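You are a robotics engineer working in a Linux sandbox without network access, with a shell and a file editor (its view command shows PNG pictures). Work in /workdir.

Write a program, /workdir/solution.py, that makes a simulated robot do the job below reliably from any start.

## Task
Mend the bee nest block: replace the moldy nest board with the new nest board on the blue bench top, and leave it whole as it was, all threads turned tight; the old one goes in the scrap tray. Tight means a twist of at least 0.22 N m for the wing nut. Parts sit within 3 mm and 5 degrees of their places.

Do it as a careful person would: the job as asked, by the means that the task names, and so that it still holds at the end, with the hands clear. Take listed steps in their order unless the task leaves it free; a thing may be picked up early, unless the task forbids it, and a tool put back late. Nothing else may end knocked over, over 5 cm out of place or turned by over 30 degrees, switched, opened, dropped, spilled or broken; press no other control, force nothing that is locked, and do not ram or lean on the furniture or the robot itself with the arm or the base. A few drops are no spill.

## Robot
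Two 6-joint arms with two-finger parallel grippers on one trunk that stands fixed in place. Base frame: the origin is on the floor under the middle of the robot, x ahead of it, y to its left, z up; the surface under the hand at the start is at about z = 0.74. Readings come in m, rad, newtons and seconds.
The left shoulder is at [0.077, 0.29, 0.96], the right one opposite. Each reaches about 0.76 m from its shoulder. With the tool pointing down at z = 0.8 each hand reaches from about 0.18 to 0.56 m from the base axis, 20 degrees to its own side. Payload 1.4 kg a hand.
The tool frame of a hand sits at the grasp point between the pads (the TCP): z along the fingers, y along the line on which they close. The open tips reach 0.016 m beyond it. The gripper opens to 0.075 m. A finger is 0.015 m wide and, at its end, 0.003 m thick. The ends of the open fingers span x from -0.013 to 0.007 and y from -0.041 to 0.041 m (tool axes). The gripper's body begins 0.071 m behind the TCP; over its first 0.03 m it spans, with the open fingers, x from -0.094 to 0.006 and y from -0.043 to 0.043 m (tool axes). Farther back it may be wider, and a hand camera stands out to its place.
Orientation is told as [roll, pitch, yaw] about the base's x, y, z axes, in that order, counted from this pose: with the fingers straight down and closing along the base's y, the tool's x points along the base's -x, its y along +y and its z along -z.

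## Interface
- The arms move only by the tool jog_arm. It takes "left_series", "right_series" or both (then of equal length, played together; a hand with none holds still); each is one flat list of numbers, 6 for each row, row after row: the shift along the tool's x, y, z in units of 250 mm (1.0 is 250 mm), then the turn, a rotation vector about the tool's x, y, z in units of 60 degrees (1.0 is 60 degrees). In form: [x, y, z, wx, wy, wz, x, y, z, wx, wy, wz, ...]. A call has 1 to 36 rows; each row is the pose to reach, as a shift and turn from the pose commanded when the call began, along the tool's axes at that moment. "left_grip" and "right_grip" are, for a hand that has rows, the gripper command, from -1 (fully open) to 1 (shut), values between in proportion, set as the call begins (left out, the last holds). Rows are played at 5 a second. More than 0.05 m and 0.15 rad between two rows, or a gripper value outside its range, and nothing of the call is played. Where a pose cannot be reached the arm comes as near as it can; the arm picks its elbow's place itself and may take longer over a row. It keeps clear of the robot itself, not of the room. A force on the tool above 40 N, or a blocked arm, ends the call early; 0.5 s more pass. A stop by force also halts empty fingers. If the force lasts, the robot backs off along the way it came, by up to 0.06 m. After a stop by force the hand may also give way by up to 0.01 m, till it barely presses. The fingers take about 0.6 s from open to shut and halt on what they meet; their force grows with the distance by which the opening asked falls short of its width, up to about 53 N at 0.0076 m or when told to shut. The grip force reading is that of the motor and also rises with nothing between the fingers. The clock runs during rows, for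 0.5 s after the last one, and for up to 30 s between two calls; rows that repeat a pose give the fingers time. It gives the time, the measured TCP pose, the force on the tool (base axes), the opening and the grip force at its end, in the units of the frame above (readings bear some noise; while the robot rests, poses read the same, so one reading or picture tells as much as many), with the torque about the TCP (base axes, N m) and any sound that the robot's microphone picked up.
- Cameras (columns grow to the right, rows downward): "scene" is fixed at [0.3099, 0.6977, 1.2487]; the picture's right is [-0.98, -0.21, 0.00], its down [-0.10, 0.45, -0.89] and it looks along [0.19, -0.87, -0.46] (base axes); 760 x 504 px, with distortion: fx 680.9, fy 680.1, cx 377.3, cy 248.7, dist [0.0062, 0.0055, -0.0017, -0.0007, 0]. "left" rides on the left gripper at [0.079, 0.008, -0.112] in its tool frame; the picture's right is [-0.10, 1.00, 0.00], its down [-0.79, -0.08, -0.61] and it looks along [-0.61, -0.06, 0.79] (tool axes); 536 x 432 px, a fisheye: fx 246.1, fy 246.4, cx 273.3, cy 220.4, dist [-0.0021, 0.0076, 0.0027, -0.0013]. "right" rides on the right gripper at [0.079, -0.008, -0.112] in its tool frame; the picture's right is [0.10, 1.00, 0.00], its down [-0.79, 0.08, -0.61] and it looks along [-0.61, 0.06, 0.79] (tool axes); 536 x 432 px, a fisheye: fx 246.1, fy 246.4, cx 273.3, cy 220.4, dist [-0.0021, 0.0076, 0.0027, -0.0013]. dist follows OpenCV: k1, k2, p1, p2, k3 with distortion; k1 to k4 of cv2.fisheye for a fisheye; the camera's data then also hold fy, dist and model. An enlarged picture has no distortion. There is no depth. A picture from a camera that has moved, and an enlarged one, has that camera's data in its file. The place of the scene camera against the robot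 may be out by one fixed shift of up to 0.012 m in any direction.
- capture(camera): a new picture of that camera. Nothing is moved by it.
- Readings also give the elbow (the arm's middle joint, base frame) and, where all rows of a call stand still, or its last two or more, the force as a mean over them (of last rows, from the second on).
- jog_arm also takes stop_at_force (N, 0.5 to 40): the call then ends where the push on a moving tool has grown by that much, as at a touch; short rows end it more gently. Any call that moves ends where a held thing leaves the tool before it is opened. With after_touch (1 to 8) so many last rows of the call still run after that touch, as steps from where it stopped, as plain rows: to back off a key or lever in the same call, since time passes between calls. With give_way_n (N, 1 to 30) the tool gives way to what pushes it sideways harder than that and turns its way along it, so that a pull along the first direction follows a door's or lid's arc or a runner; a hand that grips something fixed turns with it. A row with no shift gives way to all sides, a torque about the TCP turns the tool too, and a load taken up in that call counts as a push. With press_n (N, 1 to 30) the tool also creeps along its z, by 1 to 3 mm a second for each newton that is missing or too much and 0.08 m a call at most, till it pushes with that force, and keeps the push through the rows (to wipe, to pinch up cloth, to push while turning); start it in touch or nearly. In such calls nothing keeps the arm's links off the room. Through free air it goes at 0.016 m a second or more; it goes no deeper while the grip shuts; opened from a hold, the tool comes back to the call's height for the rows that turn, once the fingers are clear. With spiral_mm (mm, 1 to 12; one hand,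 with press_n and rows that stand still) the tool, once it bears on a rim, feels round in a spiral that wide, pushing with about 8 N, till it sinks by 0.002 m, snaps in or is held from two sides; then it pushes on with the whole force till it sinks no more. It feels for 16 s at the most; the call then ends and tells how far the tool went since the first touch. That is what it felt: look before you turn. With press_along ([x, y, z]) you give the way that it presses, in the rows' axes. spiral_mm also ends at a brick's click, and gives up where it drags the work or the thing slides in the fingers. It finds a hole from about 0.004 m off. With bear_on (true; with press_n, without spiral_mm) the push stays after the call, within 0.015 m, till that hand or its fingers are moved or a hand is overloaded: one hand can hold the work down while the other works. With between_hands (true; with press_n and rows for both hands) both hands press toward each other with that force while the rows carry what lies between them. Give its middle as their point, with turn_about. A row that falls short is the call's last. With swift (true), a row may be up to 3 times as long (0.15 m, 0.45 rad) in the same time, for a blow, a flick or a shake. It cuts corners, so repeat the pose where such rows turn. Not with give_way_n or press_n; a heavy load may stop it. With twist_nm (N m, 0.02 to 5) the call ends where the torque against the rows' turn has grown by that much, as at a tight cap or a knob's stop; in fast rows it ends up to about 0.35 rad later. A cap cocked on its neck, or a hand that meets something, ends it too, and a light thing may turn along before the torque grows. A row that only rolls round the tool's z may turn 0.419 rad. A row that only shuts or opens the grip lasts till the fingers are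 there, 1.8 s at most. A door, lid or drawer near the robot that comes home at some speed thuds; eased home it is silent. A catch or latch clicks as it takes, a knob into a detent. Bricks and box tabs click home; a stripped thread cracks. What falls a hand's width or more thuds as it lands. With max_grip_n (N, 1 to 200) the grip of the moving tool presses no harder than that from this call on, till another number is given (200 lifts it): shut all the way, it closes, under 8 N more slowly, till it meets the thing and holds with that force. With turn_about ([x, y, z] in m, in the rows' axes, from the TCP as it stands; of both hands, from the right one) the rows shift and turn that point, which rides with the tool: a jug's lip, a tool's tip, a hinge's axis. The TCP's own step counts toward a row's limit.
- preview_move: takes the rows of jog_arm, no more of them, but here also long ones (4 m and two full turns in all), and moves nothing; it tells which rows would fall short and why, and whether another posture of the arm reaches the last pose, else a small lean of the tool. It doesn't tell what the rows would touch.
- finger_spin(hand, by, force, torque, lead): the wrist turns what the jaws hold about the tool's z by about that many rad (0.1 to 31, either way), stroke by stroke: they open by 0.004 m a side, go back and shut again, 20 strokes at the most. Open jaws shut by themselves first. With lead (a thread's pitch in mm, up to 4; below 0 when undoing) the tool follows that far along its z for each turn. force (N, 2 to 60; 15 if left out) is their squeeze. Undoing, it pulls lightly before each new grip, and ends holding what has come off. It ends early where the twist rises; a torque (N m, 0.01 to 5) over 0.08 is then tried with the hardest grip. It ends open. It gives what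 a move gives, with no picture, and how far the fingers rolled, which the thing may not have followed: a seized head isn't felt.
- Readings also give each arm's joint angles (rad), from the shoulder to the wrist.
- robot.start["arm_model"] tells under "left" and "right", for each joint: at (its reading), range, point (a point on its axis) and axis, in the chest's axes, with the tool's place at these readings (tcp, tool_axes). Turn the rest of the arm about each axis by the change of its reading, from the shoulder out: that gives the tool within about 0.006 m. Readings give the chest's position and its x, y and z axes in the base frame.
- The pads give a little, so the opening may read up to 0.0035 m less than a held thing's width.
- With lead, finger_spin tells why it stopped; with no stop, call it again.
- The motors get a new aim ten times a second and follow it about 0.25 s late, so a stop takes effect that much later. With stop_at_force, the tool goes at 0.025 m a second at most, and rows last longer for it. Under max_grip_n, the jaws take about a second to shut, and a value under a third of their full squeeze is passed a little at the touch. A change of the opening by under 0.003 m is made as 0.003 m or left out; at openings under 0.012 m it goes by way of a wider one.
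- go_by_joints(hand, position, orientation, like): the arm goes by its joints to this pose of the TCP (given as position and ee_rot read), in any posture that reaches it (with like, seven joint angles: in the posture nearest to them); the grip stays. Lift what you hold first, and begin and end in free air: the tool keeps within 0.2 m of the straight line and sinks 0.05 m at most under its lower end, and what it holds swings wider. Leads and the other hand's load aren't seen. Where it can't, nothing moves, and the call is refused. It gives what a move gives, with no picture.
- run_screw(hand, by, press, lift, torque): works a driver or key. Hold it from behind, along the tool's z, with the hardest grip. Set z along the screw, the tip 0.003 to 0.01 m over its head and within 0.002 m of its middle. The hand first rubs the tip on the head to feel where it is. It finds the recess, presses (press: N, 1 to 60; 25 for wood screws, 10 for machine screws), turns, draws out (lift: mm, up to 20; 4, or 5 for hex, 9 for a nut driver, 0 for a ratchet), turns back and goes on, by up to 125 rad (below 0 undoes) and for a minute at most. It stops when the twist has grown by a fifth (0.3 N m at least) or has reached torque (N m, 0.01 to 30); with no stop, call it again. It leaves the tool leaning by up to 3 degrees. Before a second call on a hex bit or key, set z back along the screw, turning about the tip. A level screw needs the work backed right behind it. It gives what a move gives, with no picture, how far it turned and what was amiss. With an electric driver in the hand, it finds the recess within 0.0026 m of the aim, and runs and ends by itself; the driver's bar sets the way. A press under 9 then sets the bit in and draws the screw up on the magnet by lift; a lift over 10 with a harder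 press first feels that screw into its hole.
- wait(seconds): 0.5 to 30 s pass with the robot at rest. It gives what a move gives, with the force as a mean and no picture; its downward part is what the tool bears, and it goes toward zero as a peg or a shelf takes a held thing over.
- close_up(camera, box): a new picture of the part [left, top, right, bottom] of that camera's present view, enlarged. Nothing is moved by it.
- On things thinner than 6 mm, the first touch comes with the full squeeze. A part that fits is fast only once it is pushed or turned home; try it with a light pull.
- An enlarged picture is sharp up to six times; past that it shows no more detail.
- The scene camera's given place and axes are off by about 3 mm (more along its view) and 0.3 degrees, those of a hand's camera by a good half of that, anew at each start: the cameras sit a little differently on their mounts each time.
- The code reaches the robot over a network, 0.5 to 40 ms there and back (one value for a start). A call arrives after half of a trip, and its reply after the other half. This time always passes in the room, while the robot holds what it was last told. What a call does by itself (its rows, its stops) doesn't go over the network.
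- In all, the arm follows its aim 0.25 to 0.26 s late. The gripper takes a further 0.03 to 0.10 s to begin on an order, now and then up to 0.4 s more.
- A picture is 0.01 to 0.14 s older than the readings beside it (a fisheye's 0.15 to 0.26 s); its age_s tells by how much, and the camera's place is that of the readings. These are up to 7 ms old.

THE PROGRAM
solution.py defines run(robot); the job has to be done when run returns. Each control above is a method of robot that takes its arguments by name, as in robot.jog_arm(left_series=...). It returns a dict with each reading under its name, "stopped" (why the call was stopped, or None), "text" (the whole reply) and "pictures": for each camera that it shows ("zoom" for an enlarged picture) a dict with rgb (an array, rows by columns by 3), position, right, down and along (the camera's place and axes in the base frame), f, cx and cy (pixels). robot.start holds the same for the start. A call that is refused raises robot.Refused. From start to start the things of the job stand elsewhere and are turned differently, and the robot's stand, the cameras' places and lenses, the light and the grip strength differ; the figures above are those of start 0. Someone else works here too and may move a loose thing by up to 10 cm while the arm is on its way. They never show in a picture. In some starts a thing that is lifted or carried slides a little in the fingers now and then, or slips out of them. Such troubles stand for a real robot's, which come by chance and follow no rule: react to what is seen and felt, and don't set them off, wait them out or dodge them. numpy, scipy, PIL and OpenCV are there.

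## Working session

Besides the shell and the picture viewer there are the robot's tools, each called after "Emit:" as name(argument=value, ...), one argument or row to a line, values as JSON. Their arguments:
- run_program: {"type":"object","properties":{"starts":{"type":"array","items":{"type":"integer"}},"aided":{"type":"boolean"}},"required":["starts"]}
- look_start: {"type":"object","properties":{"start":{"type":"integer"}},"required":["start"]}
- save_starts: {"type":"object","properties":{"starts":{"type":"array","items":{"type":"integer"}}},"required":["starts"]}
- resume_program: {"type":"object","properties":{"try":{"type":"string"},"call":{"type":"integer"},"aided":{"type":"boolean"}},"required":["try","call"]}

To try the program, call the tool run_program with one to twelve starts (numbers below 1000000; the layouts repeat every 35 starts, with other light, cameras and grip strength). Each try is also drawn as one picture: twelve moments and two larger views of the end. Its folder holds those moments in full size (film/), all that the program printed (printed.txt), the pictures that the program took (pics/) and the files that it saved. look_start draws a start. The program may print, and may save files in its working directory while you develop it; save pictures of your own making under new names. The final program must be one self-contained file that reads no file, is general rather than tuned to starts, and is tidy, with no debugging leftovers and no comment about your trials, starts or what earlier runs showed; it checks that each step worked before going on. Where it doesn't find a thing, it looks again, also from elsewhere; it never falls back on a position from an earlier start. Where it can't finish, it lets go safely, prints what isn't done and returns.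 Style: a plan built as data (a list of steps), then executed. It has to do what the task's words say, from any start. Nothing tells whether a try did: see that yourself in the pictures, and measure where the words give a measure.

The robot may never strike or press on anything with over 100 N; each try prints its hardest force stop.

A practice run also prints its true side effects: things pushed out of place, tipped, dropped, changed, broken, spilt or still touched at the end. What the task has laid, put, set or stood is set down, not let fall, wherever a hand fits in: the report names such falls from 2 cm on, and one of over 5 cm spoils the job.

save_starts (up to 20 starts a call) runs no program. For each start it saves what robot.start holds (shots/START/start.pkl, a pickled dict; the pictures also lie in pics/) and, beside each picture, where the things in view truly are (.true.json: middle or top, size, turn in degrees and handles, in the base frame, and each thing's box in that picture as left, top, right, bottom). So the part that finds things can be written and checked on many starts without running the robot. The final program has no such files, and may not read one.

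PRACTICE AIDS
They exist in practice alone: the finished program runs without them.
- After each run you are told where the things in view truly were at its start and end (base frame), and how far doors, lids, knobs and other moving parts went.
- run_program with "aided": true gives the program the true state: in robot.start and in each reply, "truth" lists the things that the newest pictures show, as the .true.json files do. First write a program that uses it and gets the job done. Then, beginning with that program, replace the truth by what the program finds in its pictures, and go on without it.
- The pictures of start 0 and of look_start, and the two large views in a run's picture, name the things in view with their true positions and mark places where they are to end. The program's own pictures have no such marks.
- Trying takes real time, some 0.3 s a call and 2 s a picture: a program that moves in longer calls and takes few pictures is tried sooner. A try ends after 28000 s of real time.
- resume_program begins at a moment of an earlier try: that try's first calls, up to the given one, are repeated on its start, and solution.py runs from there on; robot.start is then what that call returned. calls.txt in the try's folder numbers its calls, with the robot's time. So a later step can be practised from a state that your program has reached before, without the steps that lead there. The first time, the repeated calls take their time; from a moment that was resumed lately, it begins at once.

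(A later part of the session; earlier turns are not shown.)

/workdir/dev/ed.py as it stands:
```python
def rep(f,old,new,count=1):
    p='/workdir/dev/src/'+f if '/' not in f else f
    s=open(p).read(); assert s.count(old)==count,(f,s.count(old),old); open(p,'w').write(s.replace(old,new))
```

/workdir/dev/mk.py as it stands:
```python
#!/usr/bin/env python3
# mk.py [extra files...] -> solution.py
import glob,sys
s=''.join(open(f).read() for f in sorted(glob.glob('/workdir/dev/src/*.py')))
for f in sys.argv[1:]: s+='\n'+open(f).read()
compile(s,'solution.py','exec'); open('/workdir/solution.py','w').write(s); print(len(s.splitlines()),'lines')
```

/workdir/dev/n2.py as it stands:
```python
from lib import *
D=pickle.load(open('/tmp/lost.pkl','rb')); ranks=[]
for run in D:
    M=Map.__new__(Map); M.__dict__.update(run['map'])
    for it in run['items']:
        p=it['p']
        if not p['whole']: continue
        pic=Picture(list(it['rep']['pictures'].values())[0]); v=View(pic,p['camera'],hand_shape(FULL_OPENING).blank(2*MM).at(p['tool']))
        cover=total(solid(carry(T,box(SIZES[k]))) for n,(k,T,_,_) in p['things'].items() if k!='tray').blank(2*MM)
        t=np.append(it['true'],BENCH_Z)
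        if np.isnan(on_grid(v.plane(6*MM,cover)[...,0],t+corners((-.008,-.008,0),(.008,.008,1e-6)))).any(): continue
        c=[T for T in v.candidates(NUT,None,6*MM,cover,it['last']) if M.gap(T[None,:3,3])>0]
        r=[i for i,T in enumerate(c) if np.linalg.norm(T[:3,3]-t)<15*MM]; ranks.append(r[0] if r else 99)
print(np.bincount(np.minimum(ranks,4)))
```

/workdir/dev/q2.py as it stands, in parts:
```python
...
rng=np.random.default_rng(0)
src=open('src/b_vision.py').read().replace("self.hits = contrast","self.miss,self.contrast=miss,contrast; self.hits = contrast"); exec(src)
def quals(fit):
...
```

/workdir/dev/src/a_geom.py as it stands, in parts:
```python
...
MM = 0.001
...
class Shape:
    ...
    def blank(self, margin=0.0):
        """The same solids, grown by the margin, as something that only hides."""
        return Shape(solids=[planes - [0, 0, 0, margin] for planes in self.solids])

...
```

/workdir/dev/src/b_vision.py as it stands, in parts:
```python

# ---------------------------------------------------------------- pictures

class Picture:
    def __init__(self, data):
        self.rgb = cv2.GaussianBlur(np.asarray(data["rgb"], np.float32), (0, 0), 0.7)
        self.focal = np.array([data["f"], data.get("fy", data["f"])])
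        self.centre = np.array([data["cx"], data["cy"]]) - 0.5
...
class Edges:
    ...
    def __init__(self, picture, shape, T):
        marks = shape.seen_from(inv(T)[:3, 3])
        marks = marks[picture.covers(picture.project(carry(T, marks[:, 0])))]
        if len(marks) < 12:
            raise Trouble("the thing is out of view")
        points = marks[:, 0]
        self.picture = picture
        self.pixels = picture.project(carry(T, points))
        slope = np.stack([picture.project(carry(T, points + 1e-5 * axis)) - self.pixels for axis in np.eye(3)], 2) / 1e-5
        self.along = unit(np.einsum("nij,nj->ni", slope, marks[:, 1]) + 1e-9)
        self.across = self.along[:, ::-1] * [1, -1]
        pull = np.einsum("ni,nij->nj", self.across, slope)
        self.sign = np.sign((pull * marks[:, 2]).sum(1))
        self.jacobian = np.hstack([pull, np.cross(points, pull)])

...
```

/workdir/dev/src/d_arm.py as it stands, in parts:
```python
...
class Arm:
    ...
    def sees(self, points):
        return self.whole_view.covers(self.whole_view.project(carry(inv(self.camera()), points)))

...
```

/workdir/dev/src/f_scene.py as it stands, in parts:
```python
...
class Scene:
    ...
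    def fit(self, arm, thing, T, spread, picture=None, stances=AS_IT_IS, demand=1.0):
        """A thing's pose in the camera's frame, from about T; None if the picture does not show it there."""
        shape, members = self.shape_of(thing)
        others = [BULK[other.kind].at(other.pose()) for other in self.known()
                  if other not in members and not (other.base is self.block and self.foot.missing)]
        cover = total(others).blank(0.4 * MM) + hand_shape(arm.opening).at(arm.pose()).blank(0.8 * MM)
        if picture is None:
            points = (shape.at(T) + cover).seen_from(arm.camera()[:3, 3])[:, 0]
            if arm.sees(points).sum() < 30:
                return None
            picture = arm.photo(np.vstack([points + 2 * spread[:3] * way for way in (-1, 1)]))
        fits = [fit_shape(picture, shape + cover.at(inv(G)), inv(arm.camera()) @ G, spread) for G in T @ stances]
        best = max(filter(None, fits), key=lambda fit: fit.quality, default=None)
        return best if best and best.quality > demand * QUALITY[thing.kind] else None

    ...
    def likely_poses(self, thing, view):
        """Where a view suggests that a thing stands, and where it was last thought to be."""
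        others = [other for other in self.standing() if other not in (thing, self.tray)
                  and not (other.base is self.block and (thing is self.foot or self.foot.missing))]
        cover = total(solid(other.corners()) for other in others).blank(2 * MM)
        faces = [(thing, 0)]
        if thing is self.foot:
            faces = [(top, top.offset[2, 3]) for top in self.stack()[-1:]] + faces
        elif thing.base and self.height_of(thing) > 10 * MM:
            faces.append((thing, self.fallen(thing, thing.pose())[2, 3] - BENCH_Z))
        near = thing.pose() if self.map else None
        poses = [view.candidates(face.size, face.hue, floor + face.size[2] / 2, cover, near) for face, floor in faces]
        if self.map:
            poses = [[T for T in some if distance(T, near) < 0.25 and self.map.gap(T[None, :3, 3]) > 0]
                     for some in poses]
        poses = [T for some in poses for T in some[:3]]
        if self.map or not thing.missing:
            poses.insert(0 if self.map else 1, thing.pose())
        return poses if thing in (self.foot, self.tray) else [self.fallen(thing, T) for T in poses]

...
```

Emit:
run_program(
  starts=[38,42,46,52,54,58],
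  aided=true,
)

```text
start 38: the program ran to its end; ended at 948 s after 684 calls; force stops 1, the hardest at 40 N; side effects: none; picture: runs/022_start38/film.png
truly, at the start (base frame, m): nest board middle [0.455, 0.135, 0.769], turned -30.0 degrees; nest board middle [0.455, 0.135, 0.784], turned -30.0 degrees; nest board middle [0.436, 0.335, 0.747], turned 127.0 degrees; nest board middle [0.455, 0.135, 0.814], turned -30.0 degrees; nest board middle [0.455, 0.135, 0.829], turned -30.0 degrees; roof board middle [0.455, 0.135, 0.845], turned -30.0 degrees; wing nut middle [0.426, 0.085, 0.862], turned -30.0 degrees; wing nut middle [0.484, 0.185, 0.862], turned -30.0 degrees; moldy nest board middle [0.455, 0.135, 0.799], turned -30.0 degrees; scrap tray top [0.484, -0.139, 0.744], turned -92.0 degrees; nest block foot middle [0.455, 0.135, 0.804], turned -30.0 degrees; escape cone middle [0.32, -0.3, 0.766], turned -90.0 degrees; scrap tray middle [0.484, -0.139, 0.751], turned -92.0 degrees; escape cone middle [0.32, -0.37, 0.766], turned -90.0 degrees; short batten middle [0.507, -0.327, 0.749], turned 0.0 degrees
truly, at the end (base frame, m): nest board middle [0.447, 0.139, 0.769], turned -25.0 degrees; nest board middle [0.447, 0.139, 0.784], turned -25.0 degrees; nest board middle [0.436, 0.335, 0.747], turned 127.0 degrees; nest board middle [0.447, 0.139, 0.814], turned -25.0 degrees; nest board middle [0.447, 0.139, 0.829], turned -25.0 degrees; roof board middle [0.447, 0.139, 0.845], turned -25.0 degrees; wing nut middle [0.422, 0.087, 0.862], turned -25.0 degrees; wing nut middle [0.344, 0.385, 0.749], turned -65.0 degrees; moldy nest board middle [0.447, 0.139, 0.799], turned -25.0 degrees; scrap tray top [0.484, -0.139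, 0.744], turned -92.0 degrees; escape cone middle [0.32, -0.37, 0.766], turned -90.0 degrees; escape cone middle [0.32, -0.3, 0.766], turned -90.0 degrees; long batten middle [0.297, -0.685, 0.749], turned -90.0 degrees; long batten middle [0.35, -0.685, 0.749], turned -90.0 degrees; short batten middle [0.507, -0.38, 0.749], turned 0.0 degrees; short batten middle [0.507, -0.327, 0.749], turned 0.0 degrees
143 254s trying to pick up again: wing nut 1 is not in the fingers
165 281s trying to pick up again: wing nut 1 is not where it was
233 371s trying to pick up again: the left arm stopped short: stopped in row 3 (left hand): the force on the tool passed its limit at 40 N (the readings are from after the stop); the commanded pose is now the measured one
241 382s trying to pick up again: wing nut 1 is not where it was
258 402s trying to pick up again: the fingers missed wing nut 1
307 472s trying to pick up again: wing nut 1 is not where it was
323 488s trying to pick up again: wing nut 1 is not where it was
338 506s trying to pick up again: wing nut 1 is not where it was
377 566s trying to pick up again: the left arm stopped short: stopped in row 8 (left hand): the held thing left the tool; the commanded pose is now the measured one
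425 620s trying to pick up again: wing nut 1 is not where it was
459 662s trying to pick up again: the left arm stopped short: stopped in row 5 (left hand): the held thing left the tool; the commanded pose is now the measured one
484 696s trying to pick up again: wing nut 1 is not in the fingers
534 764s trying to pick up again: wing nut 1 is not in the fingers
590 845s trying to pick up again: the left arm stopped short: stopped in row 3 (left hand): the held thing left the tool; the commanded pose is now the measured one
629 892s trying to pick up again: wing nut 1 is not where it was
665 911s trying to pick up again: no hand can get at wing nut 1
667 926s trying to pick up again: no hand can get at wing nut 1
669 928s trying to pick up again: no hand can get at wing nut 1
671 931s trying to pick up again: no hand can get at wing nut 1
673 933s trying to pick up again: no hand can get at wing nut 1
675 936s trying to pick up again: no hand can get at wing nut 1
677 938s trying to pick up again: no hand can get at wing nut 1
679 940s trying to pick up again: no hand can get at wing nut 1
681 943s trying to pick up again: no hand can get at wing nut 1
681 943s not done: pick up again
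684 948s end real 1215 s

start 42: the program ran to its end; ended at 437 s after 270 calls; force stops 0; side effects: none; picture: runs/022_start42/film.png
truly, at the start (base frame, m): nest board middle [0.405, -0.015, 0.769], turned -30.0 degrees; nest board middle [0.405, -0.015, 0.784], turned -30.0 degrees; nest board middle [0.419, 0.199, 0.747], turned 138.0 degrees; nest board middle [0.405, -0.015, 0.814], turned -30.0 degrees; nest board middle [0.405, -0.015, 0.829], turned -30.0 degrees; roof board middle [0.405, -0.015, 0.845], turned -30.0 degrees; wing nut middle [0.376, -0.065, 0.862], turned -30.0 degrees; wing nut middle [0.434, 0.035, 0.862], turned -30.0 degrees; moldy nest board middle [0.405, -0.015, 0.799], turned -30.0 degrees; scrap tray top [0.355, -0.292, 0.744], turned -77.0 degrees; scrap tray middle [0.355, -0.292, 0.751], turned -77.0 degrees; nest block foot middle [0.405, -0.015, 0.804], turned -30.0 degrees; escape cone middle [0.27, -0.45, 0.766], turned -90.0 degrees; leaflet middle [0.667, 0.062, 0.873], turned -99.0 degrees; escape cone middle [0.27, -0.52, 0.766], turned -90.0 degrees; short batten middle [0.457, -0.477, 0.749], turned 0.0 degrees
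truly, at the end (base frame, m): nest board middle [0.404, -0.013, 0.769], turned -29.0 degrees; nest board middle [0.404, -0.013, 0.784], turned -29.0 degrees; nest board middle [0.419, 0.199, 0.747], turned 138.0 degrees; nest board middle [0.404, -0.013, 0.814], turned -29.0 degrees; nest board middle [0.404, -0.013, 0.829], turned -29.0 degrees; roof board middle [0.404, -0.013, 0.845], turned -29.0 degrees; wing nut middle [0.376, -0.063, 0.862], turned -29.0 degrees; wing nut middle [0.56, -0.243, 0.746], turned 115.0 degrees; moldy nest board middle [0.404, -0.013, 0.799], turned -29.0 degrees; scrap tray top [0.355, -0.292, 0.744], turned -77.0 degrees; escape cone middle [0.27, -0.45, 0.766], turned -90.0 degrees; escape cone middle [0.27, -0.52, 0.766], turned -90.0 degrees; scrap tray middle [0.355, -0.292, 0.751], turned -77.0 degrees; mini hive roof middle [0.32, 0.6, 0.755], turned -90.0 degrees; frame feeder middle [0.5, 0.482, 0.795], turned -90.0 degrees; mini frame middle [0.5, 0.527, 0.795], turned -90.0 degrees
132 231s trying to pick up again: wing nut 1 is not in the fingers
211 358s trying to pick up again: the right arm stopped short: stopped in row 6 (right hand): the held thing left the tool; the commanded pose is now the measured one
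234 395s trying to pick up again: wing nut 1 is not in the fingers
247 400s trying to pick up again: no hand can get at wing nut 1
249 411s trying to pick up again: no hand can get at wing nut 1
251 413s trying to pick up again: no hand can get at wing nut 1
253 415s trying to pick up again: no hand can get at wing nut 1
255 418s trying to pick up again: no hand can get at wing nut 1
257 420s trying to pick up again: no hand can get at wing nut 1
259 422s trying to pick up again: no hand can get at wing nut 1
261 425s trying to pick up again: no hand can get at wing nut 1
263 427s trying to pick up again: no hand can get at wing nut 1
265 430s trying to pick up again: no hand can get at wing nut 1
267 432s trying to pick up again: no hand can get at wing nut 1
267 432s not done: pick up again
270 437s end real 547 s

start 46: the program ran to its end; ended at 548 s after 349 calls; force stops 0; side effects: none; picture: runs/022_start46/film.png
truly, at the start (base frame, m): nest board middle [0.405, 0.035, 0.769], turned -30.0 degrees; nest board middle [0.405, 0.035, 0.784], turned -30.0 degrees; nest board middle [0.317, 0.278, 0.747], turned -7.0 degrees; nest board middle [0.405, 0.035, 0.814], turned -30.0 degrees; nest board middle [0.405, 0.035, 0.829], turned -30.0 degrees; roof board middle [0.405, 0.035, 0.845], turned -30.0 degrees; wing nut middle [0.376, -0.015, 0.862], turned -30.0 degrees; wing nut middle [0.434, 0.085, 0.862], turned -30.0 degrees; moldy nest board middle [0.405, 0.035, 0.799], turned -30.0 degrees; scrap tray top [0.351, -0.242, 0.744], turned -79.0 degrees; scrap tray middle [0.351, -0.242, 0.751], turned -79.0 degrees; nest block foot middle [0.405, 0.035, 0.804], turned -30.0 degrees; escape cone middle [0.27, -0.4, 0.766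], turned -90.0 degrees; escape cone middle [0.27, -0.47, 0.766], turned -90.0 degrees; short batten middle [0.457, -0.427, 0.749], turned 0.0 degrees
truly, at the end (base frame, m): nest board middle [0.401, 0.039, 0.769], turned -27.0 degrees; nest board middle [0.401, 0.039, 0.784], turned -27.0 degrees; nest board middle [0.317, 0.278, 0.747], turned -7.0 degrees; nest board middle [0.401, 0.039, 0.814], turned -27.0 degrees; nest board middle [0.401, 0.039, 0.829], turned -27.0 degrees; roof board middle [0.401, 0.039, 0.845], turned -27.0 degrees; wing nut middle [0.375, -0.013, 0.862], turned -27.0 degrees; wing nut middle [0.485, 0.291, 0.749], turned 15.0 degrees; moldy nest board middle [0.401, 0.039, 0.799], turned -27.0 degrees; scrap tray top [0.351, -0.242, 0.744], turned -79.0 degrees; escape cone middle [0.27, -0.4, 0.766], turned -90.0 degrees; escape cone middle [0.27, -0.47, 0.766], turned -90.0 degrees; scrap tray middle [0.351, -0.242, 0.751], turned -79.0 degrees; short batten middle [0.457, -0.427, 0.749], turned 0.0 degrees; mini hive roof middle [0.32, 0.65, 0.755], turned -90.0 degrees; short batten middle [0.457, -0.48, 0.749], turned 0.0 degrees
137 240s trying to pick up again: wing nut 1 is not in the fingers
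163 272s trying to pick up again: wing nut 1 is not where it was
213 342s trying to pick up again: wing nut 1 is not in the fingers
293 470s trying to pick up again: wing nut 1 is not in the fingers
316 506s trying to pick up again: wing nut 1 is not in the fingers
339 533s trying to pick up again: the fingers missed wing nut 1
349 548s end real 687 s

start 52: the program ran to its end; ended at 381 s after 252 calls; force stops 0; side effects: none; picture: runs/022_start52/film.png
truly, at the start (base frame, m): nest board middle [0.455, 0.085, 0.769], turned -30.0 degrees; nest board middle [0.455, 0.085, 0.784], turned -30.0 degrees; nest board middle [0.5, 0.267, 0.747], turned 76.0 degrees; nest board middle [0.455, 0.085, 0.814], turned -30.0 degrees; nest board middle [0.455, 0.085, 0.829], turned -30.0 degrees; roof board middle [0.455, 0.085, 0.845], turned -30.0 degrees; wing nut middle [0.426, 0.035, 0.862], turned -30.0 degrees; wing nut middle [0.484, 0.135, 0.862], turned -30.0 degrees; moldy nest board middle [0.455, 0.085, 0.799], turned -30.0 degrees; scrap tray top [0.507, -0.14, 0.744], turned -84.0 degrees; nest block foot middle [0.455, 0.085, 0.804], turned -30.0 degrees; scrap tray middle [0.507, -0.14, 0.751], turned -84.0 degrees; escape cone middle [0.32, -0.35, 0.766], turned -90.0 degrees; escape cone middle [0.32, -0.42, 0.766], turned -90.0 degrees
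truly, at the end (base frame, m): nest board middle [0.448, 0.089, 0.769], turned -26.0 degrees; nest board middle [0.448, 0.089, 0.784], turned -26.0 degrees; nest board middle [0.5, 0.267, 0.747], turned 76.0 degrees; nest board middle [0.448, 0.089, 0.814], turned -26.0 degrees; nest board middle [0.448, 0.089, 0.829], turned -26.0 degrees; roof board middle [0.448, 0.089, 0.845], turned -26.0 degrees; wing nut middle [0.423, 0.036, 0.862], turned -26.0 degrees; wing nut middle [0.42, 0.18, 0.746], turned 78.0 degrees; moldy nest board middle [0.448, 0.089, 0.799], turned -26.0 degrees; scrap tray top [0.507, -0.14, 0.744], turned -84.0 degrees; escape cone middle [0.32, -0.42, 0.766], turned -90.0 degrees; escape cone middle [0.32, -0.35, 0.766], turned -90.0 degrees; short batten middle [0.507, -0.43, 0.749], turned 0.0 degrees; short batten middle [0.507, -0.377, 0.749], turned 0.0 degrees; long batten middle [0.297, -0.735, 0.749], turned -90.0 degrees; mini hive roof middle [0.37, 0.7, 0.755], turned -90.0 degrees
145 255s trying to pick up again: wing nut 1 is not in the fingers
171 285s trying to pick up again: wing nut 1 is not where it was
213 326s trying to pick up again: the fingers did not get round wing nut 1
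224 340s trying to pick up again: the fingers did not get round wing nut 1
227 346s trying to pick up again: no hand can get at wing nut 1
230 350s trying to pick up again: no hand can get at wing nut 1
233 354s trying to pick up again: no hand can get at wing nut 1
236 358s trying to pick up again: no hand can get at wing nut 1
239 362s trying to pick up again: no hand can get at wing nut 1
242 366s trying to pick up again: no hand can get at wing nut 1
245 370s trying to pick up again: no hand can get at wing nut 1
248 373s trying to pick up again: no hand can get at wing nut 1
248 373s not done: pick up again
252 381s end real 486 s

start 54: the program ran to its end; ended at 466 s after 277 calls; force stops 0; side effects: none; picture: runs/022_start54/film.png
truly, at the start (base frame, m): nest board middle [0.405, -0.015, 0.769], turned -30.0 degrees; nest board middle [0.405, -0.015, 0.784], turned -30.0 degrees; nest board middle [0.39, 0.189, 0.747], turned 30.0 degrees; nest board middle [0.405, -0.015, 0.814], turned -30.0 degrees; nest board middle [0.405, -0.015, 0.829], turned -30.0 degrees; roof board middle [0.405, -0.015, 0.845], turned -30.0 degrees; wing nut middle [0.376, -0.065, 0.862], turned -30.0 degrees; wing nut middle [0.434, 0.035, 0.862], turned -30.0 degrees; moldy nest board middle [0.405, -0.015, 0.799], turned -30.0 degrees; scrap tray top [0.525, -0.27, 0.744], turned -79.0 degrees; nest block foot middle [0.405, -0.015, 0.804], turned -30.0 degrees; scrap tray middle [0.525, -0.27, 0.751], turned -79.0 degrees; escape cone middle [0.27, -0.45, 0.766], turned -90.0 degrees
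truly, at the end (base frame, m): nest board middle [0.404, -0.013, 0.769], turned -29.0 degrees; nest board middle [0.404, -0.013, 0.784], turned -29.0 degrees; nest board middle [0.446, 0.201, 0.747], turned 41.0 degrees; nest board middle [0.404, -0.013, 0.814], turned -29.0 degrees; nest board middle [0.404, -0.013, 0.829], turned -29.0 degrees; roof board middle [0.404, -0.013, 0.845], turned -29.0 degrees; wing nut middle [0.376, -0.064, 0.862], turned -29.0 degrees; wing nut middle [0.287, -0.163, 0.749], turned -121.0 degrees; moldy nest board middle [0.404, -0.013, 0.799], turned -29.0 degrees; scrap tray top [0.525, -0.27, 0.744], turned -79.0 degrees; escape cone middle [0.27, -0.45, 0.766], turned -90.0 degrees; escape cone middle [0.27, -0.52, 0.766], turned -90.0 degrees; mini hive roof middle [0.32, 0.6, 0.755], turned -90.0 degrees; short batten middle [0.457, -0.477, 0.749], turned 0.0 degrees; frame feeder middle [0.5, 0.482, 0.795], turned -90.0 degrees; mini frame middle [0.5, 0.527, 0.795], turned -90.0 degrees
133 240s trying to pick up again: wing nut 1 is not in the fingers
218 379s trying to pick up again: wing nut 1 is not in the fingers
244 419s trying to pick up again: wing nut 1 is not in the fingers
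266 450s trying to pick up again: wing nut 1 is not in the fingers
277 466s end real 568 s

start 58: the program ran to its end; ended at 633 s after 415 calls; force stops 0; side effects: none; picture: runs/022_start58/film.png
truly, at the start (base frame, m): nest board middle [0.455, 0.085, 0.769], turned -30.0 degrees; nest board middle [0.455, 0.085, 0.784], turned -30.0 degrees; nest board middle [0.388, 0.389, 0.747], turned -160.0 degrees; nest board middle [0.455, 0.085, 0.814], turned -30.0 degrees; nest board middle [0.455, 0.085, 0.829], turned -30.0 degrees; roof board middle [0.455, 0.085, 0.845], turned -30.0 degrees; wing nut middle [0.426, 0.035, 0.862], turned -30.0 degrees; wing nut middle [0.484, 0.135, 0.862], turned -30.0 degrees; moldy nest board middle [0.455, 0.085, 0.799], turned -30.0 degrees; scrap tray top [0.453, -0.123, 0.744], turned -86.0 degrees; scrap tray middle [0.453, -0.123, 0.751], turned -86.0 degrees; nest block foot middle [0.455, 0.085, 0.804], turned -30.0 degrees; escape cone middle [0.32, -0.35, 0.766], turned -90.0 degrees; escape cone middle [0.32, -0.42, 0.766], turned -90.0 degrees
truly, at the end (base frame, m): nest board middle [0.457, 0.086, 0.769], turned -30.0 degrees; nest board middle [0.457, 0.086, 0.784], turned -30.0 degrees; nest board middle [0.388, 0.389, 0.747], turned -160.0 degrees; nest board middle [0.457, 0.086, 0.814], turned -30.0 degrees; nest board middle [0.457, 0.086, 0.829], turned -30.0 degrees; roof board middle [0.457, 0.086, 0.845], turned -30.0 degrees; wing nut middle [0.427, 0.035, 0.862], turned -30.0 degrees; wing nut middle [0.35, 0.188, 0.749], turned 20.0 degrees; moldy nest board middle [0.457, 0.086, 0.799], turned -30.0 degrees; scrap tray top [0.453, -0.123, 0.744], turned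 -86.0 degrees; escape cone middle [0.32, -0.42, 0.766], turned -90.0 degrees; escape cone middle [0.32, -0.35, 0.766], turned -90.0 degrees; short batten middle [0.507, -0.43, 0.749], turned 0.0 degrees; short batten middle [0.507, -0.377, 0.749], turned 0.0 degrees; long batten middle [0.297, -0.735, 0.749], turned -90.0 degrees; mini hive roof middle [0.37, 0.7, 0.755], turned -90.0 degrees
135 236s trying to pick up again: wing nut 1 is not in the fingers
190 320s trying to pick up again: wing nut 1 is not where it was
206 336s trying to pick up again: wing nut 1 is not where it was
222 356s trying to pick up again: wing nut 1 is not where it was
257 410s trying to pick up again: the fingers missed wing nut 1
297 470s trying to pick up again: wing nut 1 is not in the fingers
314 490s trying to pick up again: the fingers missed wing nut 1
340 520s trying to pick up again: wing nut 1 is not where it was
362 552s trying to pick up again: wing nut 1 is not in the fingers
385 587s trying to pick up again: wing nut 1 is not in the fingers
405 618s trying to pick up again: wing nut 1 is not in the fingers
415 633s end real 784 s
```

```bash
cd /workdir/runs && for s in 42 52 38; do echo "=== $s"; awk '/DROPPED/{p=1} p' 022_start$s/log.txt | grep "DROPPED\|## try\|drag\|transfer\| spot \|spot? wing nut 1 .* True\|grip 0\|grip 75\|RESULT" | cut -c1-150 | uniq -f3 | head -75 | grep -v "no hand"; done
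```

```text
=== 42
 131  228.1 DROPPED (481.6 140.4 815.3 | 140.0 t24.8) [('wing nut', array([376., -63., 862.]), -29.0, 0), ('wing nut', array([471., 117., 746.]), -28.
 131  228.1  spot wing nut 1 1.00 left grasp (2.2 -0.0 18.8 | -0.1 t170.5) (480.0 140.0 740.0 | 140.0 t0.0)
 132  230.9 ## trying to pick up again: wing nut 1 is not in the fingers
 145  236.2  spot? wing nut 1 left True (467.2 122.7 740.0 | 63.0 t0.0) TRUE d[ 3.8 -5.7 -0.5] yaw -1 tilt 117
 145  236.2  drag wing nut 1 left grasp (3.1 0.0 19.6 | 180.0 t165.0) (467.2 122.7 740.0 | 63.0 t0.0) -> (501.9 142.7 740.0 | 63.0 t0.0)
 154  256.5     grip 0 -> 32.4 F 55.3 moved [-1.3  0.5  0.2  1.6  5.9  0.4]
 156  260.4     grip 75 -> 75.1 F 0.1 moved [-0.1  0.1  0.8 -0.1  1.6  0.3]
 158  262.9  transfer wing nut 1 -1.00 left grasp (-4.2 0.0 19.9 | -0.0 t171.0) (508.3 133.0 745.6 | 140.0 t60.0)
 158  262.9  spot wing nut 1 0.54 left grasp (-3.0 0.0 19.1 | -0.0 t158.0) (300.0 100.0 740.0 | 60.0 t0.0)
 170  282.2     grip 0 -> 32.7 F 55.2 moved [-0.3  0.1  0.3  0.8  2.   1.3]
 177  297.1     grip 75 -> 74.8 F 0.2 moved [-10.2   6.3   2.7  23.6  41.1   1.1]
 179  299.2  transfer wing nut 1 0.73 left grasp (-9.0 0.0 19.1 | 180.0 t158.0) (258.1 149.3 745.6 | 80.0 t60.0)
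 187  311.5     grip 0 -> 32.7 F 55.3 moved [ 0.5 -0.3  0.6 -1.5 -2.1  0.2]
 194  324.1     grip 75 -> 74.8 F 0.1 moved [ 0.   0.1 -0.   0.4 -0.2  0. ]
 197  326.2  transfer wing nut 1 0.73 right grasp (-9.0 0.0 19.1 | 180.0 t158.0) (541.9 -230.7 745.6 | 100.0 t60.0)
 207  345.2     grip 0 -> 31.6 F 54.8 moved [-0.2  0.4  0.6  1.5  0.1  0.7]
 211  358.4 ## trying to pick up again: the right arm stopped short: stopped in row 6 (right hand): the held thing left the tool; the commanded pose i
 215  362.7     grip 75 -> 74.8 F 0.2 moved [-1.3 -0.6  0.4 -3.2  7.2 -0. ]
 220  365.6  spot? wing nut 1 right True (546.1 -245.6 740.0 | 158.4 t0.0) TRUE d[-2.1 -6.4 -0.5] yaw -1 tilt 0
 220  365.6 RESULT (546.1 -245.6 740.0 | 158.4 t0.0) TRUE d[-2.1 -6.4 -0.5] yaw -1 tilt 0
 220  365.6  spot wing nut 1 0.99 right grasp (2.1 -0.0 19.8 | -0.0 t170.0) (540.0 -240.0 740.0 | 100.0 t0.0)
 228  380.4     grip 0 -> 11.6 F 55.1 moved [-0.   0.2  0.   0.4  0.   0.2]
 232  387.0     grip 75 -> 74.5 F 0.1 moved [ 0.  -0.1 -0.   0.7 -0.  -2.1]
 233  389.1 DROPPED (541.1 -240.5 810.1 | 100.1 t25.2) [('wing nut', array([376., -63., 862.]), -29.0, 0), ('wing nut', array([ 560., -243.,  746.]), 
 233  389.1  spot wing nut 1 0.87 right grasp (1.8 -0.0 21.0 | -0.1 t170.7) (300.0 -160.0 740.0 | 100.0 t0.0)
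 234  395.1 ## trying to pick up again: wing nut 1 is not in the fingers
 247  400.4  spot? wing nut 1 right True (381.6 -89.6 740.0 | -170.9 t0.0) TRUE d[ -5.6  26.6 115.5] yaw 52 tilt 0
=== 52
 144  251.9 DROPPED (359.3 220.6 815.7 | 40.1 t24.8) [('wing nut', array([424.,  37., 862.]), -26.0, 0), ('wing nut', array([387., 196., 746.]), -138.
 144  251.9  spot wing nut 1 1.00 left grasp (-1.7 0.0 19.3 | 180.0 t170.6) (360.0 220.0 740.0 | 40.0 t0.0)
 145  254.7 ## trying to pick up again: wing nut 1 is not in the fingers
 158  260.1  spot? wing nut 1 left True (376.9 202.5 740.0 | 132.6 t0.0) TRUE d[10.1 -6.5 -0.5] yaw -1 tilt 117
 158  260.1  drag wing nut 1 left grasp (4.2 1.5 19.1 | 20.0 t158.0) (376.9 202.5 740.0 | 132.6 t0.0) -> (336.9 202.5 740.0 | 132.6 t0.0)
 166  278.5     grip 0 -> 0.0 F 35.3 moved [  3.   -0.5   5.   -1.4 -14.4   0.8]
 168  282.4     grip 75 -> 74.2 F 0.0 moved [-0.9  0.1 -0.4  0.3  2.  -0.4]
 171  284.9 ## trying to pick up again: wing nut 1 is not where it was
 204  311.3  spot? wing nut 1 left True (413.1 182.9 740.0 | -13.2 t0.0) TRUE d[ 6.9 -2.9 -0.5] yaw 1 tilt 90
 204  311.3  drag wing nut 1 left grasp (-0.5 3.1 19.6 | -80.0 t165.0) (413.1 182.9 740.0 | -13.2 t0.0) -> (352.5 217.9 740.0 | -13.2 t0.0)
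 213  325.7 ## trying to pick up again: the fingers did not get round wing nut 1
 216  331.8  drag wing nut 1 left grasp (-1.6 2.7 19.6 | -60.0 t165.0) (411.8 180.9 740.0 | -13.3 t0.0) -> (351.1 215.9 740.0 | -13.3 t0.0)
 224  339.8 ## trying to pick up again: the fingers did not get round wing nut 1
=== 38
 142  250.6 DROPPED (339.9 220.1 802.5 | 60.1 t25.1) [('wing nut', array([422.,  87., 862.]), -25.0, 0), ('wing nut', array([359., 214., 746.]), -136.
 142  250.6  spot wing nut 1 1.00 left grasp (-2.5 0.0 19.6 | 179.7 t170.5) (340.0 220.0 740.0 | 60.0 t0.0)
 143  253.5 ## trying to pick up again: wing nut 1 is not in the fingers
 150  259.0  spot? wing nut 1 left True (355.0 210.1 740.0 | 134.8 t0.0) TRUE d[ 4.   3.9 -0.5] yaw -1 tilt 90
 150  259.0  drag wing nut 1 left grasp (1.6 -2.7 19.6 | 120.0 t165.0) (355.0 210.1 740.0 | 134.8 t0.0) -> (320.4 190.1 740.0 | 134.8 t0.0)
 160  275.2     grip 0 -> 11.1 F 57.1 moved [-1.1 -0.   2.3 -2.6  5.5  1.4]
 162  278.9     grip 75 -> 74.8 F 0.1 moved [-0.9  0.  -0.3  0.2  2.2 -0.1]
 165  281.4 ## trying to pick up again: wing nut 1 is not where it was
 189  296.2  spot? wing nut 1 left True (322.1 188.1 740.0 | 164.8 t0.0) TRUE d[ 5.9 -0.1 -0.5] yaw 0 tilt 117
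 189  296.2  transfer wing nut 1 -1.00 left grasp (-3.0 0.0 19.1 | -0.0 t158.0) (314.6 170.6 745.6 | 60.0 t60.0)
 189  296.2  spot wing nut 1 0.25 left grasp (-3.0 0.0 19.1 | -0.0 t158.0) (320.0 180.0 740.0 | 60.0 t0.0)
 198  316.8     grip 0 -> 32.7 F 56.8 moved [-0.  -0.3  0.2 -2.8  0.6 -0.4]
 205  330.9     grip 75 -> 74.8 F 0.0 moved [-9.   4.3  1.6 19.4 36.4  2.7]
 207  333.0  transfer wing nut 1 0.72 left grasp (-9.0 0.0 19.1 | 180.0 t158.0) (311.7 373.0 745.6 | 40.0 t60.0)
 215  345.0     grip 0 -> 32.7 F 57.4 moved [ 0.7 -0.6  0.1 -2.8 -2.9 -0.1]
 222  358.5     grip 75 -> 74.8 F 0.2 moved [ 0.   0.   0.2 -0.3  0.7 -0. ]
 224  360.7  transfer wing nut 1 0.70 left grasp (-9.0 0.0 19.1 | 180.0 t158.0) (311.7 373.0 745.6 | 40.0 t60.0)
 233  371.2 ## trying to pick up again: the left arm stopped short: stopped in row 3 (left hand): the force on the tool passed its limit at 40 N (the 
 236  374.6     grip 75 -> 75.1 F 0.1 moved [ 0.1  0.   0.1  0.2 -0.3  0. ]
 238  379.9  transfer wing nut 1 0.70 left grasp (-9.0 0.0 19.1 | 180.0 t158.0) (311.7 373.0 745.6 | 40.0 t60.0)
 241  382.4 ## trying to pick up again: wing nut 1 is not where it was
 250  388.1  spot? wing nut 1 left True (335.0 379.9 740.0 | 65.5 t0.0) TRUE d[ 1.  -1.9 -0.5] yaw -0 tilt 90
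 250  388.1  transfer wing nut 1 0.71 left grasp (-9.0 0.0 19.1 | 180.0 t158.0) (311.7 373.0 745.6 | 40.0 t60.0)
 258  402.4     grip 0 -> 0.0 F 42.7 moved [-1.1 -0.   1.6 -0.3  7.1 -0.1]
 258  402.4 ## trying to pick up again: the fingers missed wing nut 1
 260  405.2     grip 75 -> 75.1 F 0.1 moved [ 0.2  0.1  0.3  0.3 -1.1 -0.6]
 268  410.4  spot? wing nut 1 left True (381.9 369.1 740.0 | 139.3 t0.0) TRUE d[ 3.1 -1.1 -0.5] yaw 1 tilt 117
 268  410.4  transfer wing nut 1 0.11 left grasp (-6.7 0.0 19.6 | -0.0 t165.0) (325.4 409.4 745.6 | -120.0 t60.0)
 268  410.4  spot wing nut 1 0.61 left grasp (-4.2 0.0 19.9 | -0.0 t171.0) (360.0 400.0 740.0 | 120.0 t0.0)
 278  429.6     grip 0 -> 32.7 F 56.8 moved [ 0.1  0.1  0.2  0.9 -0.4  0.1]
 285  441.6     grip 75 -> 74.8 F 0.0 moved [-13.2  -4.7   2.3 -20.9  52.2   4.9]
 287  443.8  transfer wing nut 1 0.68 left grasp (-6.7 0.0 19.6 | -0.0 t165.0) (348.3 407.0 745.6 | -140.0 t60.0)
 295  452.8     grip 0 -> 32.9 F 57.2 moved [ 0.2  0.3  0.3  1.8 -0.6 -0.2]
 302  467.1     grip 75 -> 74.8 F 0.1 moved [-0.1  0.2  0.1 -0.6 -0.3  0.8]
 304  469.2  transfer wing nut 1 0.78 left grasp (-6.7 0.0 19.6 | -0.0 t165.0) (610.2 396.3 745.6 | 160.0 t60.0)
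 307  471.8 ## trying to pick up again: wing nut 1 is not where it was
 320  477.3  spot? wing nut 1 left True (334.7 405.9 740.0 | -174.4 t0.0) TRUE d[ 4.3 -3.9 -0.5] yaw 34 tilt 90
 320  477.3  transfer wing nut 1 0.78 left grasp (-6.7 0.0 19.6 | -0.0 t165.0) (605.4 409.4 745.6 | -120.0 t60.0)
 323  488.3 ## trying to pick up again: wing nut 1 is not where it was
 334  493.8  spot? wing nut 1 left True (460.0 381.5 740.0 | 170.4 t0.0) TRUE d[-121.    20.5   -0.5] yaw 50 tilt 90
 334  493.8  drag wing nut 1 left grasp (0.3 -1.8 19.9 | -80.0 t171.0) (460.0 381.5 740.0 | 170.4 t0.0) -> (399.3 416.5 740.0 | 170.4 t0.0)
 338  506.1 ## trying to pick up again: wing nut 1 is not where it was
 351  512.0  spot? wing nut 1 left True (337.4 399.0 740.0 | -139.8 t0.0) TRUE d[ 1.6  3.  -0.5] yaw -0 tilt 90
 351  512.0  transfer wing nut 1 0.20 left grasp (-6.7 0.0 19.6 | -0.0 t165.0) (348.3 407.0 745.6 | -140.0 t60.0)
 351  512.0  spot wing nut 1 0.65 left grasp (-4.2 0.0 19.9 | -0.0 t171.0) (340.0 400.0 740.0 | 100.0 t0.0)
 359  535.8     grip 0 -> 32.4 F 57.0 moved [0.  0.4 0.  2.2 0.4 1.3]
 366  550.5     grip 75 -> 75.1 F 0.2 moved [  5.6   1.1   2.1   3.4 -21.4  -1.6]
 368  552.6  transfer wing nut 1 0.73 left grasp (-9.0 0.0 19.1 | 180.0 t158.0) (301.9 149.3 745.6 | 100.0 t60.0)
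 376  564.4     grip 0 -> 31.9 F 57.0 moved [ 0.1  0.   0.1  0.1 -0.4 -0.1]
 377  566.2 ## trying to pick up again: the left arm stopped short: stopped in row 8 (left hand): the held thing left the tool; the commanded pose is 
 380  569.6     grip 75 -> 74.8 F 0.1 moved [ 0.1 -0.   0.  -0.  -0.3 -0. ]
 421  608.4  spot? wing nut 1 right True (369.4 295.1 755.0 | -123.5 t0.0) TRUE d[-52.4 137.9 -15.5] yaw -73 tilt 90
 421  608.4  transfer wing nut 1 0.19 left grasp (-6.7 0.0 19.6 | -0.0 t165.0) (325.4 229.4 745.6 | -120.0 t60.0)
 421  608.4  spot wing nut 1 0.18 left grasp (-4.2 0.0 19.9 | -0.0 t171.0) (320.0 260.0 740.0 | 60.0 t0.0)
 425  620.2 ## trying to pick up again: wing nut 1 is not where it was
 444  625.6  spot? wing nut 1 left True (316.1 433.3 740.0 | -16.5 t0.0) TRUE d[ 0.9 -0.3 -0.5] yaw -1 tilt 90
 444  625.6  transfer wing nut 1 -0.98 left grasp (-7.8 0.0 19.9 | 180.0 t171.0) (311.7 407.0 745.6 | -40.0 t60.0)
 444  625.6  spot wing nut 1 0.62 left grasp (-5.3 0.0 19.6 | 180.0 t165.0) (320.0 400.0 740.0 | 80.0 t0.0)
 455  652.1     grip 0 -> 31.9 F 56.9 moved [ 0.   0.1  0.2  0.4 -0.4  0.2]
 459  661.6 ## trying to pick up again: the left arm stopped short: stopped in row 5 (left hand): the held thing left the tool; the commanded pose is 
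 462  665.0     grip 75 -> 75.1 F 0.0 moved [ 0.  0.  0. -0. -0.  0.]
 471  670.0  spot? wing nut 1 left True (318.9 414.1 740.0 | 80.2 t0.0) TRUE d[ 2.1  1.9 -0.5] yaw 1 tilt 0
 471  670.0 RESULT (318.9 414.1 740.0 | 80.2 t0.0) TRUE d[ 2.1  1.9 -0.5] yaw 1 tilt 0
 471  670.0  spot wing nut 1 0.98 left grasp (-2.1 0.0 19.8 | 180.0 t170.0) (320.0 400.0 740.0 | 60.0 t0.0)
 478  684.3     grip 0 -> 11.6 F 57.6 moved [-0.1 -0.1 -0.2  0.2 -1.   1.3]
 482  690.1     grip 75 -> 74.5 F 0.0 moved [-0.1  0.  -0.2  0.9 -0.7  0.1]
 483  692.3 DROPPED (318.6 399.8 839.2 | 60.0 t24.9) [('wing nut', array([422.,  87., 862.]), -25.0, 0), ('wing nut', array([341., 383., 746.]), 50.0,
 483  692.3  spot wing nut 1 1.00 left grasp (-1.5 0.1 18.6 | -179.9 t171.0) (320.0 400.0 740.0 | 20.0 t0.0)
 484  695.8 ## trying to pick up again: wing nut 1 is not in the fingers
 504  711.9  spot? wing nut 1 left True (341.1 385.1 740.0 | 137.5 t0.0) TRUE d[-0.1 -2.1 -0.5] yaw 3 tilt 90
 504  711.9  transfer wing nut 1 0.47 left grasp (-6.7 0.0 19.6 | -0.0 t165.0) (348.3 407.0 745.6 | -140.0 t60.0)
 512  727.4     grip 0 -> 32.4 F 57.1 moved [ 0.  -0.1  0.4  0.6  0.3 -0.9]
 519  741.5     grip 75 -> 75.1 F 0.1 moved [ 0.1 -0.2  0.   0.9  0.3 -0.8]
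 521  743.6 RESULT (340.4 400.7 740.0 | -38.2 t0.0) TRUE d[ 0.6 -1.7 -0.5] yaw 1 tilt 0
 521  743.6  spot wing nut 1 0.99 left grasp (-2.1 0.0 19.8 | 180.0 t170.0) (340.0 400.0 740.0 | 0.0 t0.0)
```

```bash
cd /workdir/runs && awk '$1>=222 && $1<=258' 022_start38/log.txt | cut -c1-170 | grep -v "the block"; awk '$1>=234 && $1<=247' 022_start42/log.txt | cut -c1-170
```

```text
 222  358.5     grip 75 -> 74.8 F 0.2 moved [ 0.   0.   0.2 -0.3  0.7 -0. ]
 223  360.7     line l go [ 0.  0. 40.] err [ 0.2 -0.  -0.1 -0.4 -0.4  0.1]
 224  360.7    fit wing nut 1~ l q 0.45 n 159 d [   2.9   -1.9   -0.1   49.7 -156.5  -78. ] sd [ 0.2  0.2  0.6 23.8 10.2  5.5] 
 224  360.7    learn s 1 (322.9 380.6 740.0 | 35.7 t0.0) TRUE d[ 1.1 -1.6 -0.5] yaw 4 tilt 90 
 224  360.7  transfer wing nut 1 0.70 left grasp (-9.0 0.0 19.1 | 180.0 t158.0) (311.7 373.0 745.6 | 40.0 t60.0)
 225  363.2   travel l (316.5 375.2 800.3 | -144.1 t157.9) err [ 1.  -0.1  1.1 -1.2 -3.2  3.1]
 226  363.2    fit wing nut 1~ l q 0.56 n 155 d [ -1.1   0.3  -0.1 255.4 243.1  97.9] sd [0.5 0.2 0.3 5.5 6.6 7.5] 
 226  363.2    learn s 1 (322.2 380.3 740.0 | 40.9 t0.0) TRUE d[ 1.8 -1.3 -0.5] yaw -1 tilt 90 
 227  365.0     line l go [ -1.3  -0.9 -19.3] err [-0.6  0.5  0.1  4.1  2.6  2.9]
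 228  365.0    fit wing nut 1~ l q 0.60 n 154 d [  0.4   0.9   0.2 269.  229.3  11.5] sd [0.4 0.1 0.2 4.6 5.7 7.4] 
 228  365.0    learn s 1 (322.0 380.9 740.0 | 41.4 t0.0) TRUE d[ 2.  -1.9 -0.5] yaw -1 tilt 90 
 229  367.1     line l go [  0.4   0.  -22.1] err [-1.8 -0.8 -1.3 -5.6  4.2 -1.2]
 230  367.1    fit wing nut 1~ l q 0.66 n 154 d [ -0.1  -0.1  -0.4 270.9 226.6   4. ] sd [0.3 0.1 0.1 3.3 4.7 6.7] 
 230  367.1    learn s 1 (322.1 380.9 740.0 | 41.5 t0.0) TRUE d[ 1.9 -1.9 -0.5] yaw -1 tilt 90 
 231  368.7     line l go [1.9 0.7 1.3] err [ 0.9  0.3  0.6 -0.2  0.1 -1.9]
 232  370.2     dip 6.0 went [-2.4 -0.3 -3.5 -2.3 15.4  1. ]
 233  371.2 STOP stopped in row 3 (left hand): the force on the tool passed its limit at 40 N (the readings are from after the stop); the commanded pose is now the mea
 233  371.2 ## trying to pick up again: the left arm stopped short: stopped in row 3 (left hand): the force on the tool passed its limit at 40 N (the readings are from af
 236  374.6     grip 75 -> 75.1 F 0.1 moved [ 0.1  0.   0.1  0.2 -0.3  0. ]
 237  378.9     line l go [  0.    0.  160.6] err [-0.5 -0.2  0.1  0.7 -4.4  2. ]
 238  379.9  transfer wing nut 1 0.70 left grasp (-9.0 0.0 19.1 | 180.0 t158.0) (311.7 373.0 745.6 | 40.0 t60.0)
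 239  382.4   travel l (315.8 375.3 800.2 | -138.5 t158.1) err [0.4 0.4 1.1 0.  2.9 1.1]
 240  382.4    fit wing nut 1~ l q 0.15 n 152 d [  6.6  -0.5  -0.9  61.1 531.5 -35.9] sd [ 1.1  0.1  0.3 11.2 15.9 25.9] FAILED
 241  382.4    fit wing nut 1~ l q 0.13 n 153 d [  11.6   -1.2   -6.   -11.9  579.  -104.9] sd [ 1.6  0.2  0.3 12.2 16.4 26.3] FAILED
 241  382.4 ## trying to pick up again: wing nut 1 is not where it was
 243  387.1     line l go [  0.    0.  119.8] err [ 0.3  0.1  0.1  0.9 -2.6  0.1]
 246  388.1    learn s 11 (445.0 138.6 740.0 | 64.1 t0.0) TRUE d[ 2.   0.4 -0.5] yaw 1 tilt 0 
 247  388.1    fit wing nut 1 l q 0.22 n 154 d [  -5.5  -13.6    0.7   -7.2    7.7 -100.9] sd [ 0.6  1.   2.2 16.4 14.9 12.5] FAILED
 248  388.1    fit wing nut 1~ l q 0.25 n 99 d [   9.6    5.     0.8  -17.8 -202.2 -144.2] sd [ 0.8  1.6  2.6 24.2 28.7 13.4] FAILED
 249  388.1    fit wing nut 1 l q 0.18 n 152 d [   3.9   -6.9   -0.5    0.     3.7 -466. ] sd [ 1.3  1.   2.7 16.4 13.7 15.2] FAILED
 250  388.1    fit wing nut 1~ l q 0.63 n 151 d [  1.3  -2.6  -2.1 226.8 232.8  92.2] sd [ 1.   0.8  1.1 11.2 13.2  9.3] 
 250  388.1    learn s 1 (335.0 379.9 740.0 | 65.5 t0.0) TRUE d[ 1.  -1.9 -0.5] yaw -0 tilt 90 
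 250  388.1  spot? wing nut 1 left True (335.0 379.9 740.0 | 65.5 t0.0) TRUE d[ 1.  -1.9 -0.5] yaw -0 tilt 90
 250  388.1  transfer wing nut 1 0.71 left grasp (-9.0 0.0 19.1 | 180.0 t158.0) (311.7 373.0 745.6 | 40.0 t60.0)
 251  395.5   travel l (330.5 372.5 799.5 | -114.5 t157.9) err [-0.7  0.9  0.4  1.9 -1.7  1. ]
 252  395.5    fit wing nut 1~ l q 0.61 n 155 d [ -1.8   0.1   0.7 258.4 227.3   1.2] sd [0.4 0.1 0.2 5.6 6.4 7.7] 
 252  395.5    learn s 2 (334.2 378.6 740.0 | 65.4 t0.0) TRUE d[ 1.8 -0.6 -0.5] yaw -0 tilt 90 
 253  397.4     line l go [ -0.1  -2.2 -18.4] err [ 0.2  0.6 -0.3  0.   2.4  0. ]
 254  397.4    fit wing nut 1~ l q 0.64 n 154 d [ -0.3  -0.1   0.5 261.1 227.2   2.2] sd [0.4 0.1 0.2 4.6 5.6 7.1] 
 254  397.4    learn s 1 (334.1 378.4 740.0 | 65.5 t0.0) TRUE d[ 1.9 -0.4 -0.5] yaw -1 tilt 90 
 255  399.4     line l go [ -0.3  -0.8 -21.6] err [-0.5 -0.9 -0.8 -0.8  1.8 -1.3]
 256  399.4    fit wing nut 1~ l q 0.66 n 154 d [ -0.1  -0.3   0.1 263.5 226.    3.2] sd [0.3 0.1 0.1 3.4 4.7 6.7] 
 256  399.4    learn s 1 (334.2 378.3 740.0 | 65.6 t0.0) TRUE d[ 1.8 -0.3 -0.5] yaw -1 tilt 90 
 257  401.1     dip 6.0 went [-1.5 -0.4 -1.9 -2.1  7.5 -0.2]
 258  402.4     grip 0 -> 0.0 F 42.7 moved [-1.1 -0.   1.6 -0.3  7.1 -0.1]
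 258  402.4 ## trying to pick up again: the fingers missed wing nut 1
 234  395.1   travel r (299.5 -158.3 799.6 | 99.8 t170.7) err [-0.2 -0.1 -1.4 -0.5 -0.1 -1.6]
 234  395.1 ## trying to pick up again: wing nut 1 is not in the fingers
 236  396.9  lose wing nut 1 (299.7 -160.0 778.7 | 99.9 t0.0) -> (299.7 -160.0 740.0 | 99.9 t0.0) 
 237  400.4     line r go [  0.    0.  120.3] err [-0.4 -0.2  1.5  0.4 -0.3 -0.2]
 239  400.4    fit the block r q 0.76 n 363 d [ 3.   2.4 -2.7  7.   5.1  6.6] sd [0.2 0.1 0.3 1.2 1.7 1.2] 
 239  400.4    learn s 4 (403.5 -7.7 740.0 | 62.6 t0.0) TRUE d[ 0.5 -5.3 -0.5] yaw -2 tilt 0 
 239  400.4  spot? the block right True (403.5 -7.7 740.0 | 62.6 t0.0) TRUE d[ 0.5 -5.3 -0.5] yaw -2 tilt 0
 240  400.4    fit wing nut 1 r q 0.02 n 155 d [ 0.2 -1.  -0.   0.3  0.2  1.7] sd [ 1.1  0.8  3.6 18.8 19.3 20.6] FAILED
 241  400.4    fit wing nut 1~ r q 0.02 n 104 d [  -2.5   -0.6   -0.2  -27.4 -115.6  -44.3] sd [ 1.8  0.6  3.2 84.1 75.5 48.7] FAILED
 242  400.4    fit wing nut 1 r q 0.13 n 100 d [ -4.   17.9   1.3  -3.2   1.  244.8] sd [ 0.5  0.9  3.4 19.1 18.6 32.4] FAILED
 243  400.4    fit wing nut 1~ r q 0.17 n 61 d [  -1.9    0.1    0.2 -180.7  -94.8  104.6] sd [ 0.8  1.6  3.5 38.8 54.1 26. ] FAILED
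 244  400.4    fit wing nut 1 r q 0.17 n 156 d [ -0.    0.2  -1.7   1.2   1.5 -21.1] sd [ 0.2  0.5  1.6 16.5 16.  11.2] FAILED
 245  400.4    fit wing nut 1~ r q 0.26 n 145 d [   3.9   -0.9    0.1  -21.6  497.9 -134.5] sd [ 0.5  0.3  1.9 47.4 21.3 14.1] FAILED
 246  400.4    fit wing nut 1 r q 0.15 n 79 d [-1.6  8.9  0.6  0.8  2.  32.3] sd [ 0.9  1.4  3.7 18.9 18.9 37.1] FAILED
 247  400.4    fit wing nut 1~ r q 0.69 n 23 d [   0.3  -14.7    1.8 -161.3   83.8  239.6] sd [  1.7   1.8   3.8 213.8 290.9  53.1] 
 247  400.4    learn s 0 (381.6 -89.6 740.0 | -170.9 t0.0) TRUE d[ -5.6  26.6 115.5] yaw 52 tilt 0 
 247  400.4  spot? wing nut 1 right True (381.6 -89.6 740.0 | -170.9 t0.0) TRUE d[ -5.6  26.6 115.5] yaw 52 tilt 0
 247  400.4 ## trying to pick up again: no hand can get at wing nut 1
```

```bash
cd /workdir/runs && cat 01[67]_*/log.txt | grep "   fit " | grep -v FAILED | sed -e 's/.*fit \(.*\) [lr] q \([0-9.]*\) n \([0-9]*\) .*/\3 \1/' -e 's/ [0-9]$//' | sort -n | awk '{n=$1; $1=""; c[$0]++; if(c[$0]<=12) a[$0]=a[$0]" "n} END{for(k in a) print k, c[k], ":", a[k]}'
```

```text
 the moldy board 48 :  202 228 237 237 237 238 238 240 248 248 248 248
 the roof 112 :  116 116 116 116 116 117 117 117 117 117 118 118
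 wing nut 1028 :  100 102 106 106 107 107 107 107 107 108 108 108
 the new nest board 96 :  151 198 199 199 211 212 212 213 213 213 213 213
 the scrap tray 23 :  66 70 70 70 71 72 73 74 75 81 83 97
 the block 1609 :  56 58 58 58 58 58 59 74 74 74 75 75
 nest board 220 :  215 216 219 219 219 220 228 236 237 237 237 237
```

```bash
cd /workdir/dev && python3 - <<'E'
from ed import rep
rep('b_vision.py','''# ---------------------------------------------------------------- pictures

''','''# ---------------------------------------------------------------- pictures

FEWEST_MARKS = 40


''')
rep('b_vision.py','if len(marks) < 12:','if len(marks) < FEWEST_MARKS:')
rep('f_scene.py','if arm.sees(points).sum() < 30:','if arm.sees(points).sum() < FEWEST_MARKS:')
rep('f_scene.py','for other in others).blank(2 * MM)','for other in others).blank(4 * MM)')
E
python3 n2.py; python3 mk.py log.py
```

```text
[129   4   0   0   3]
2128 lines
```

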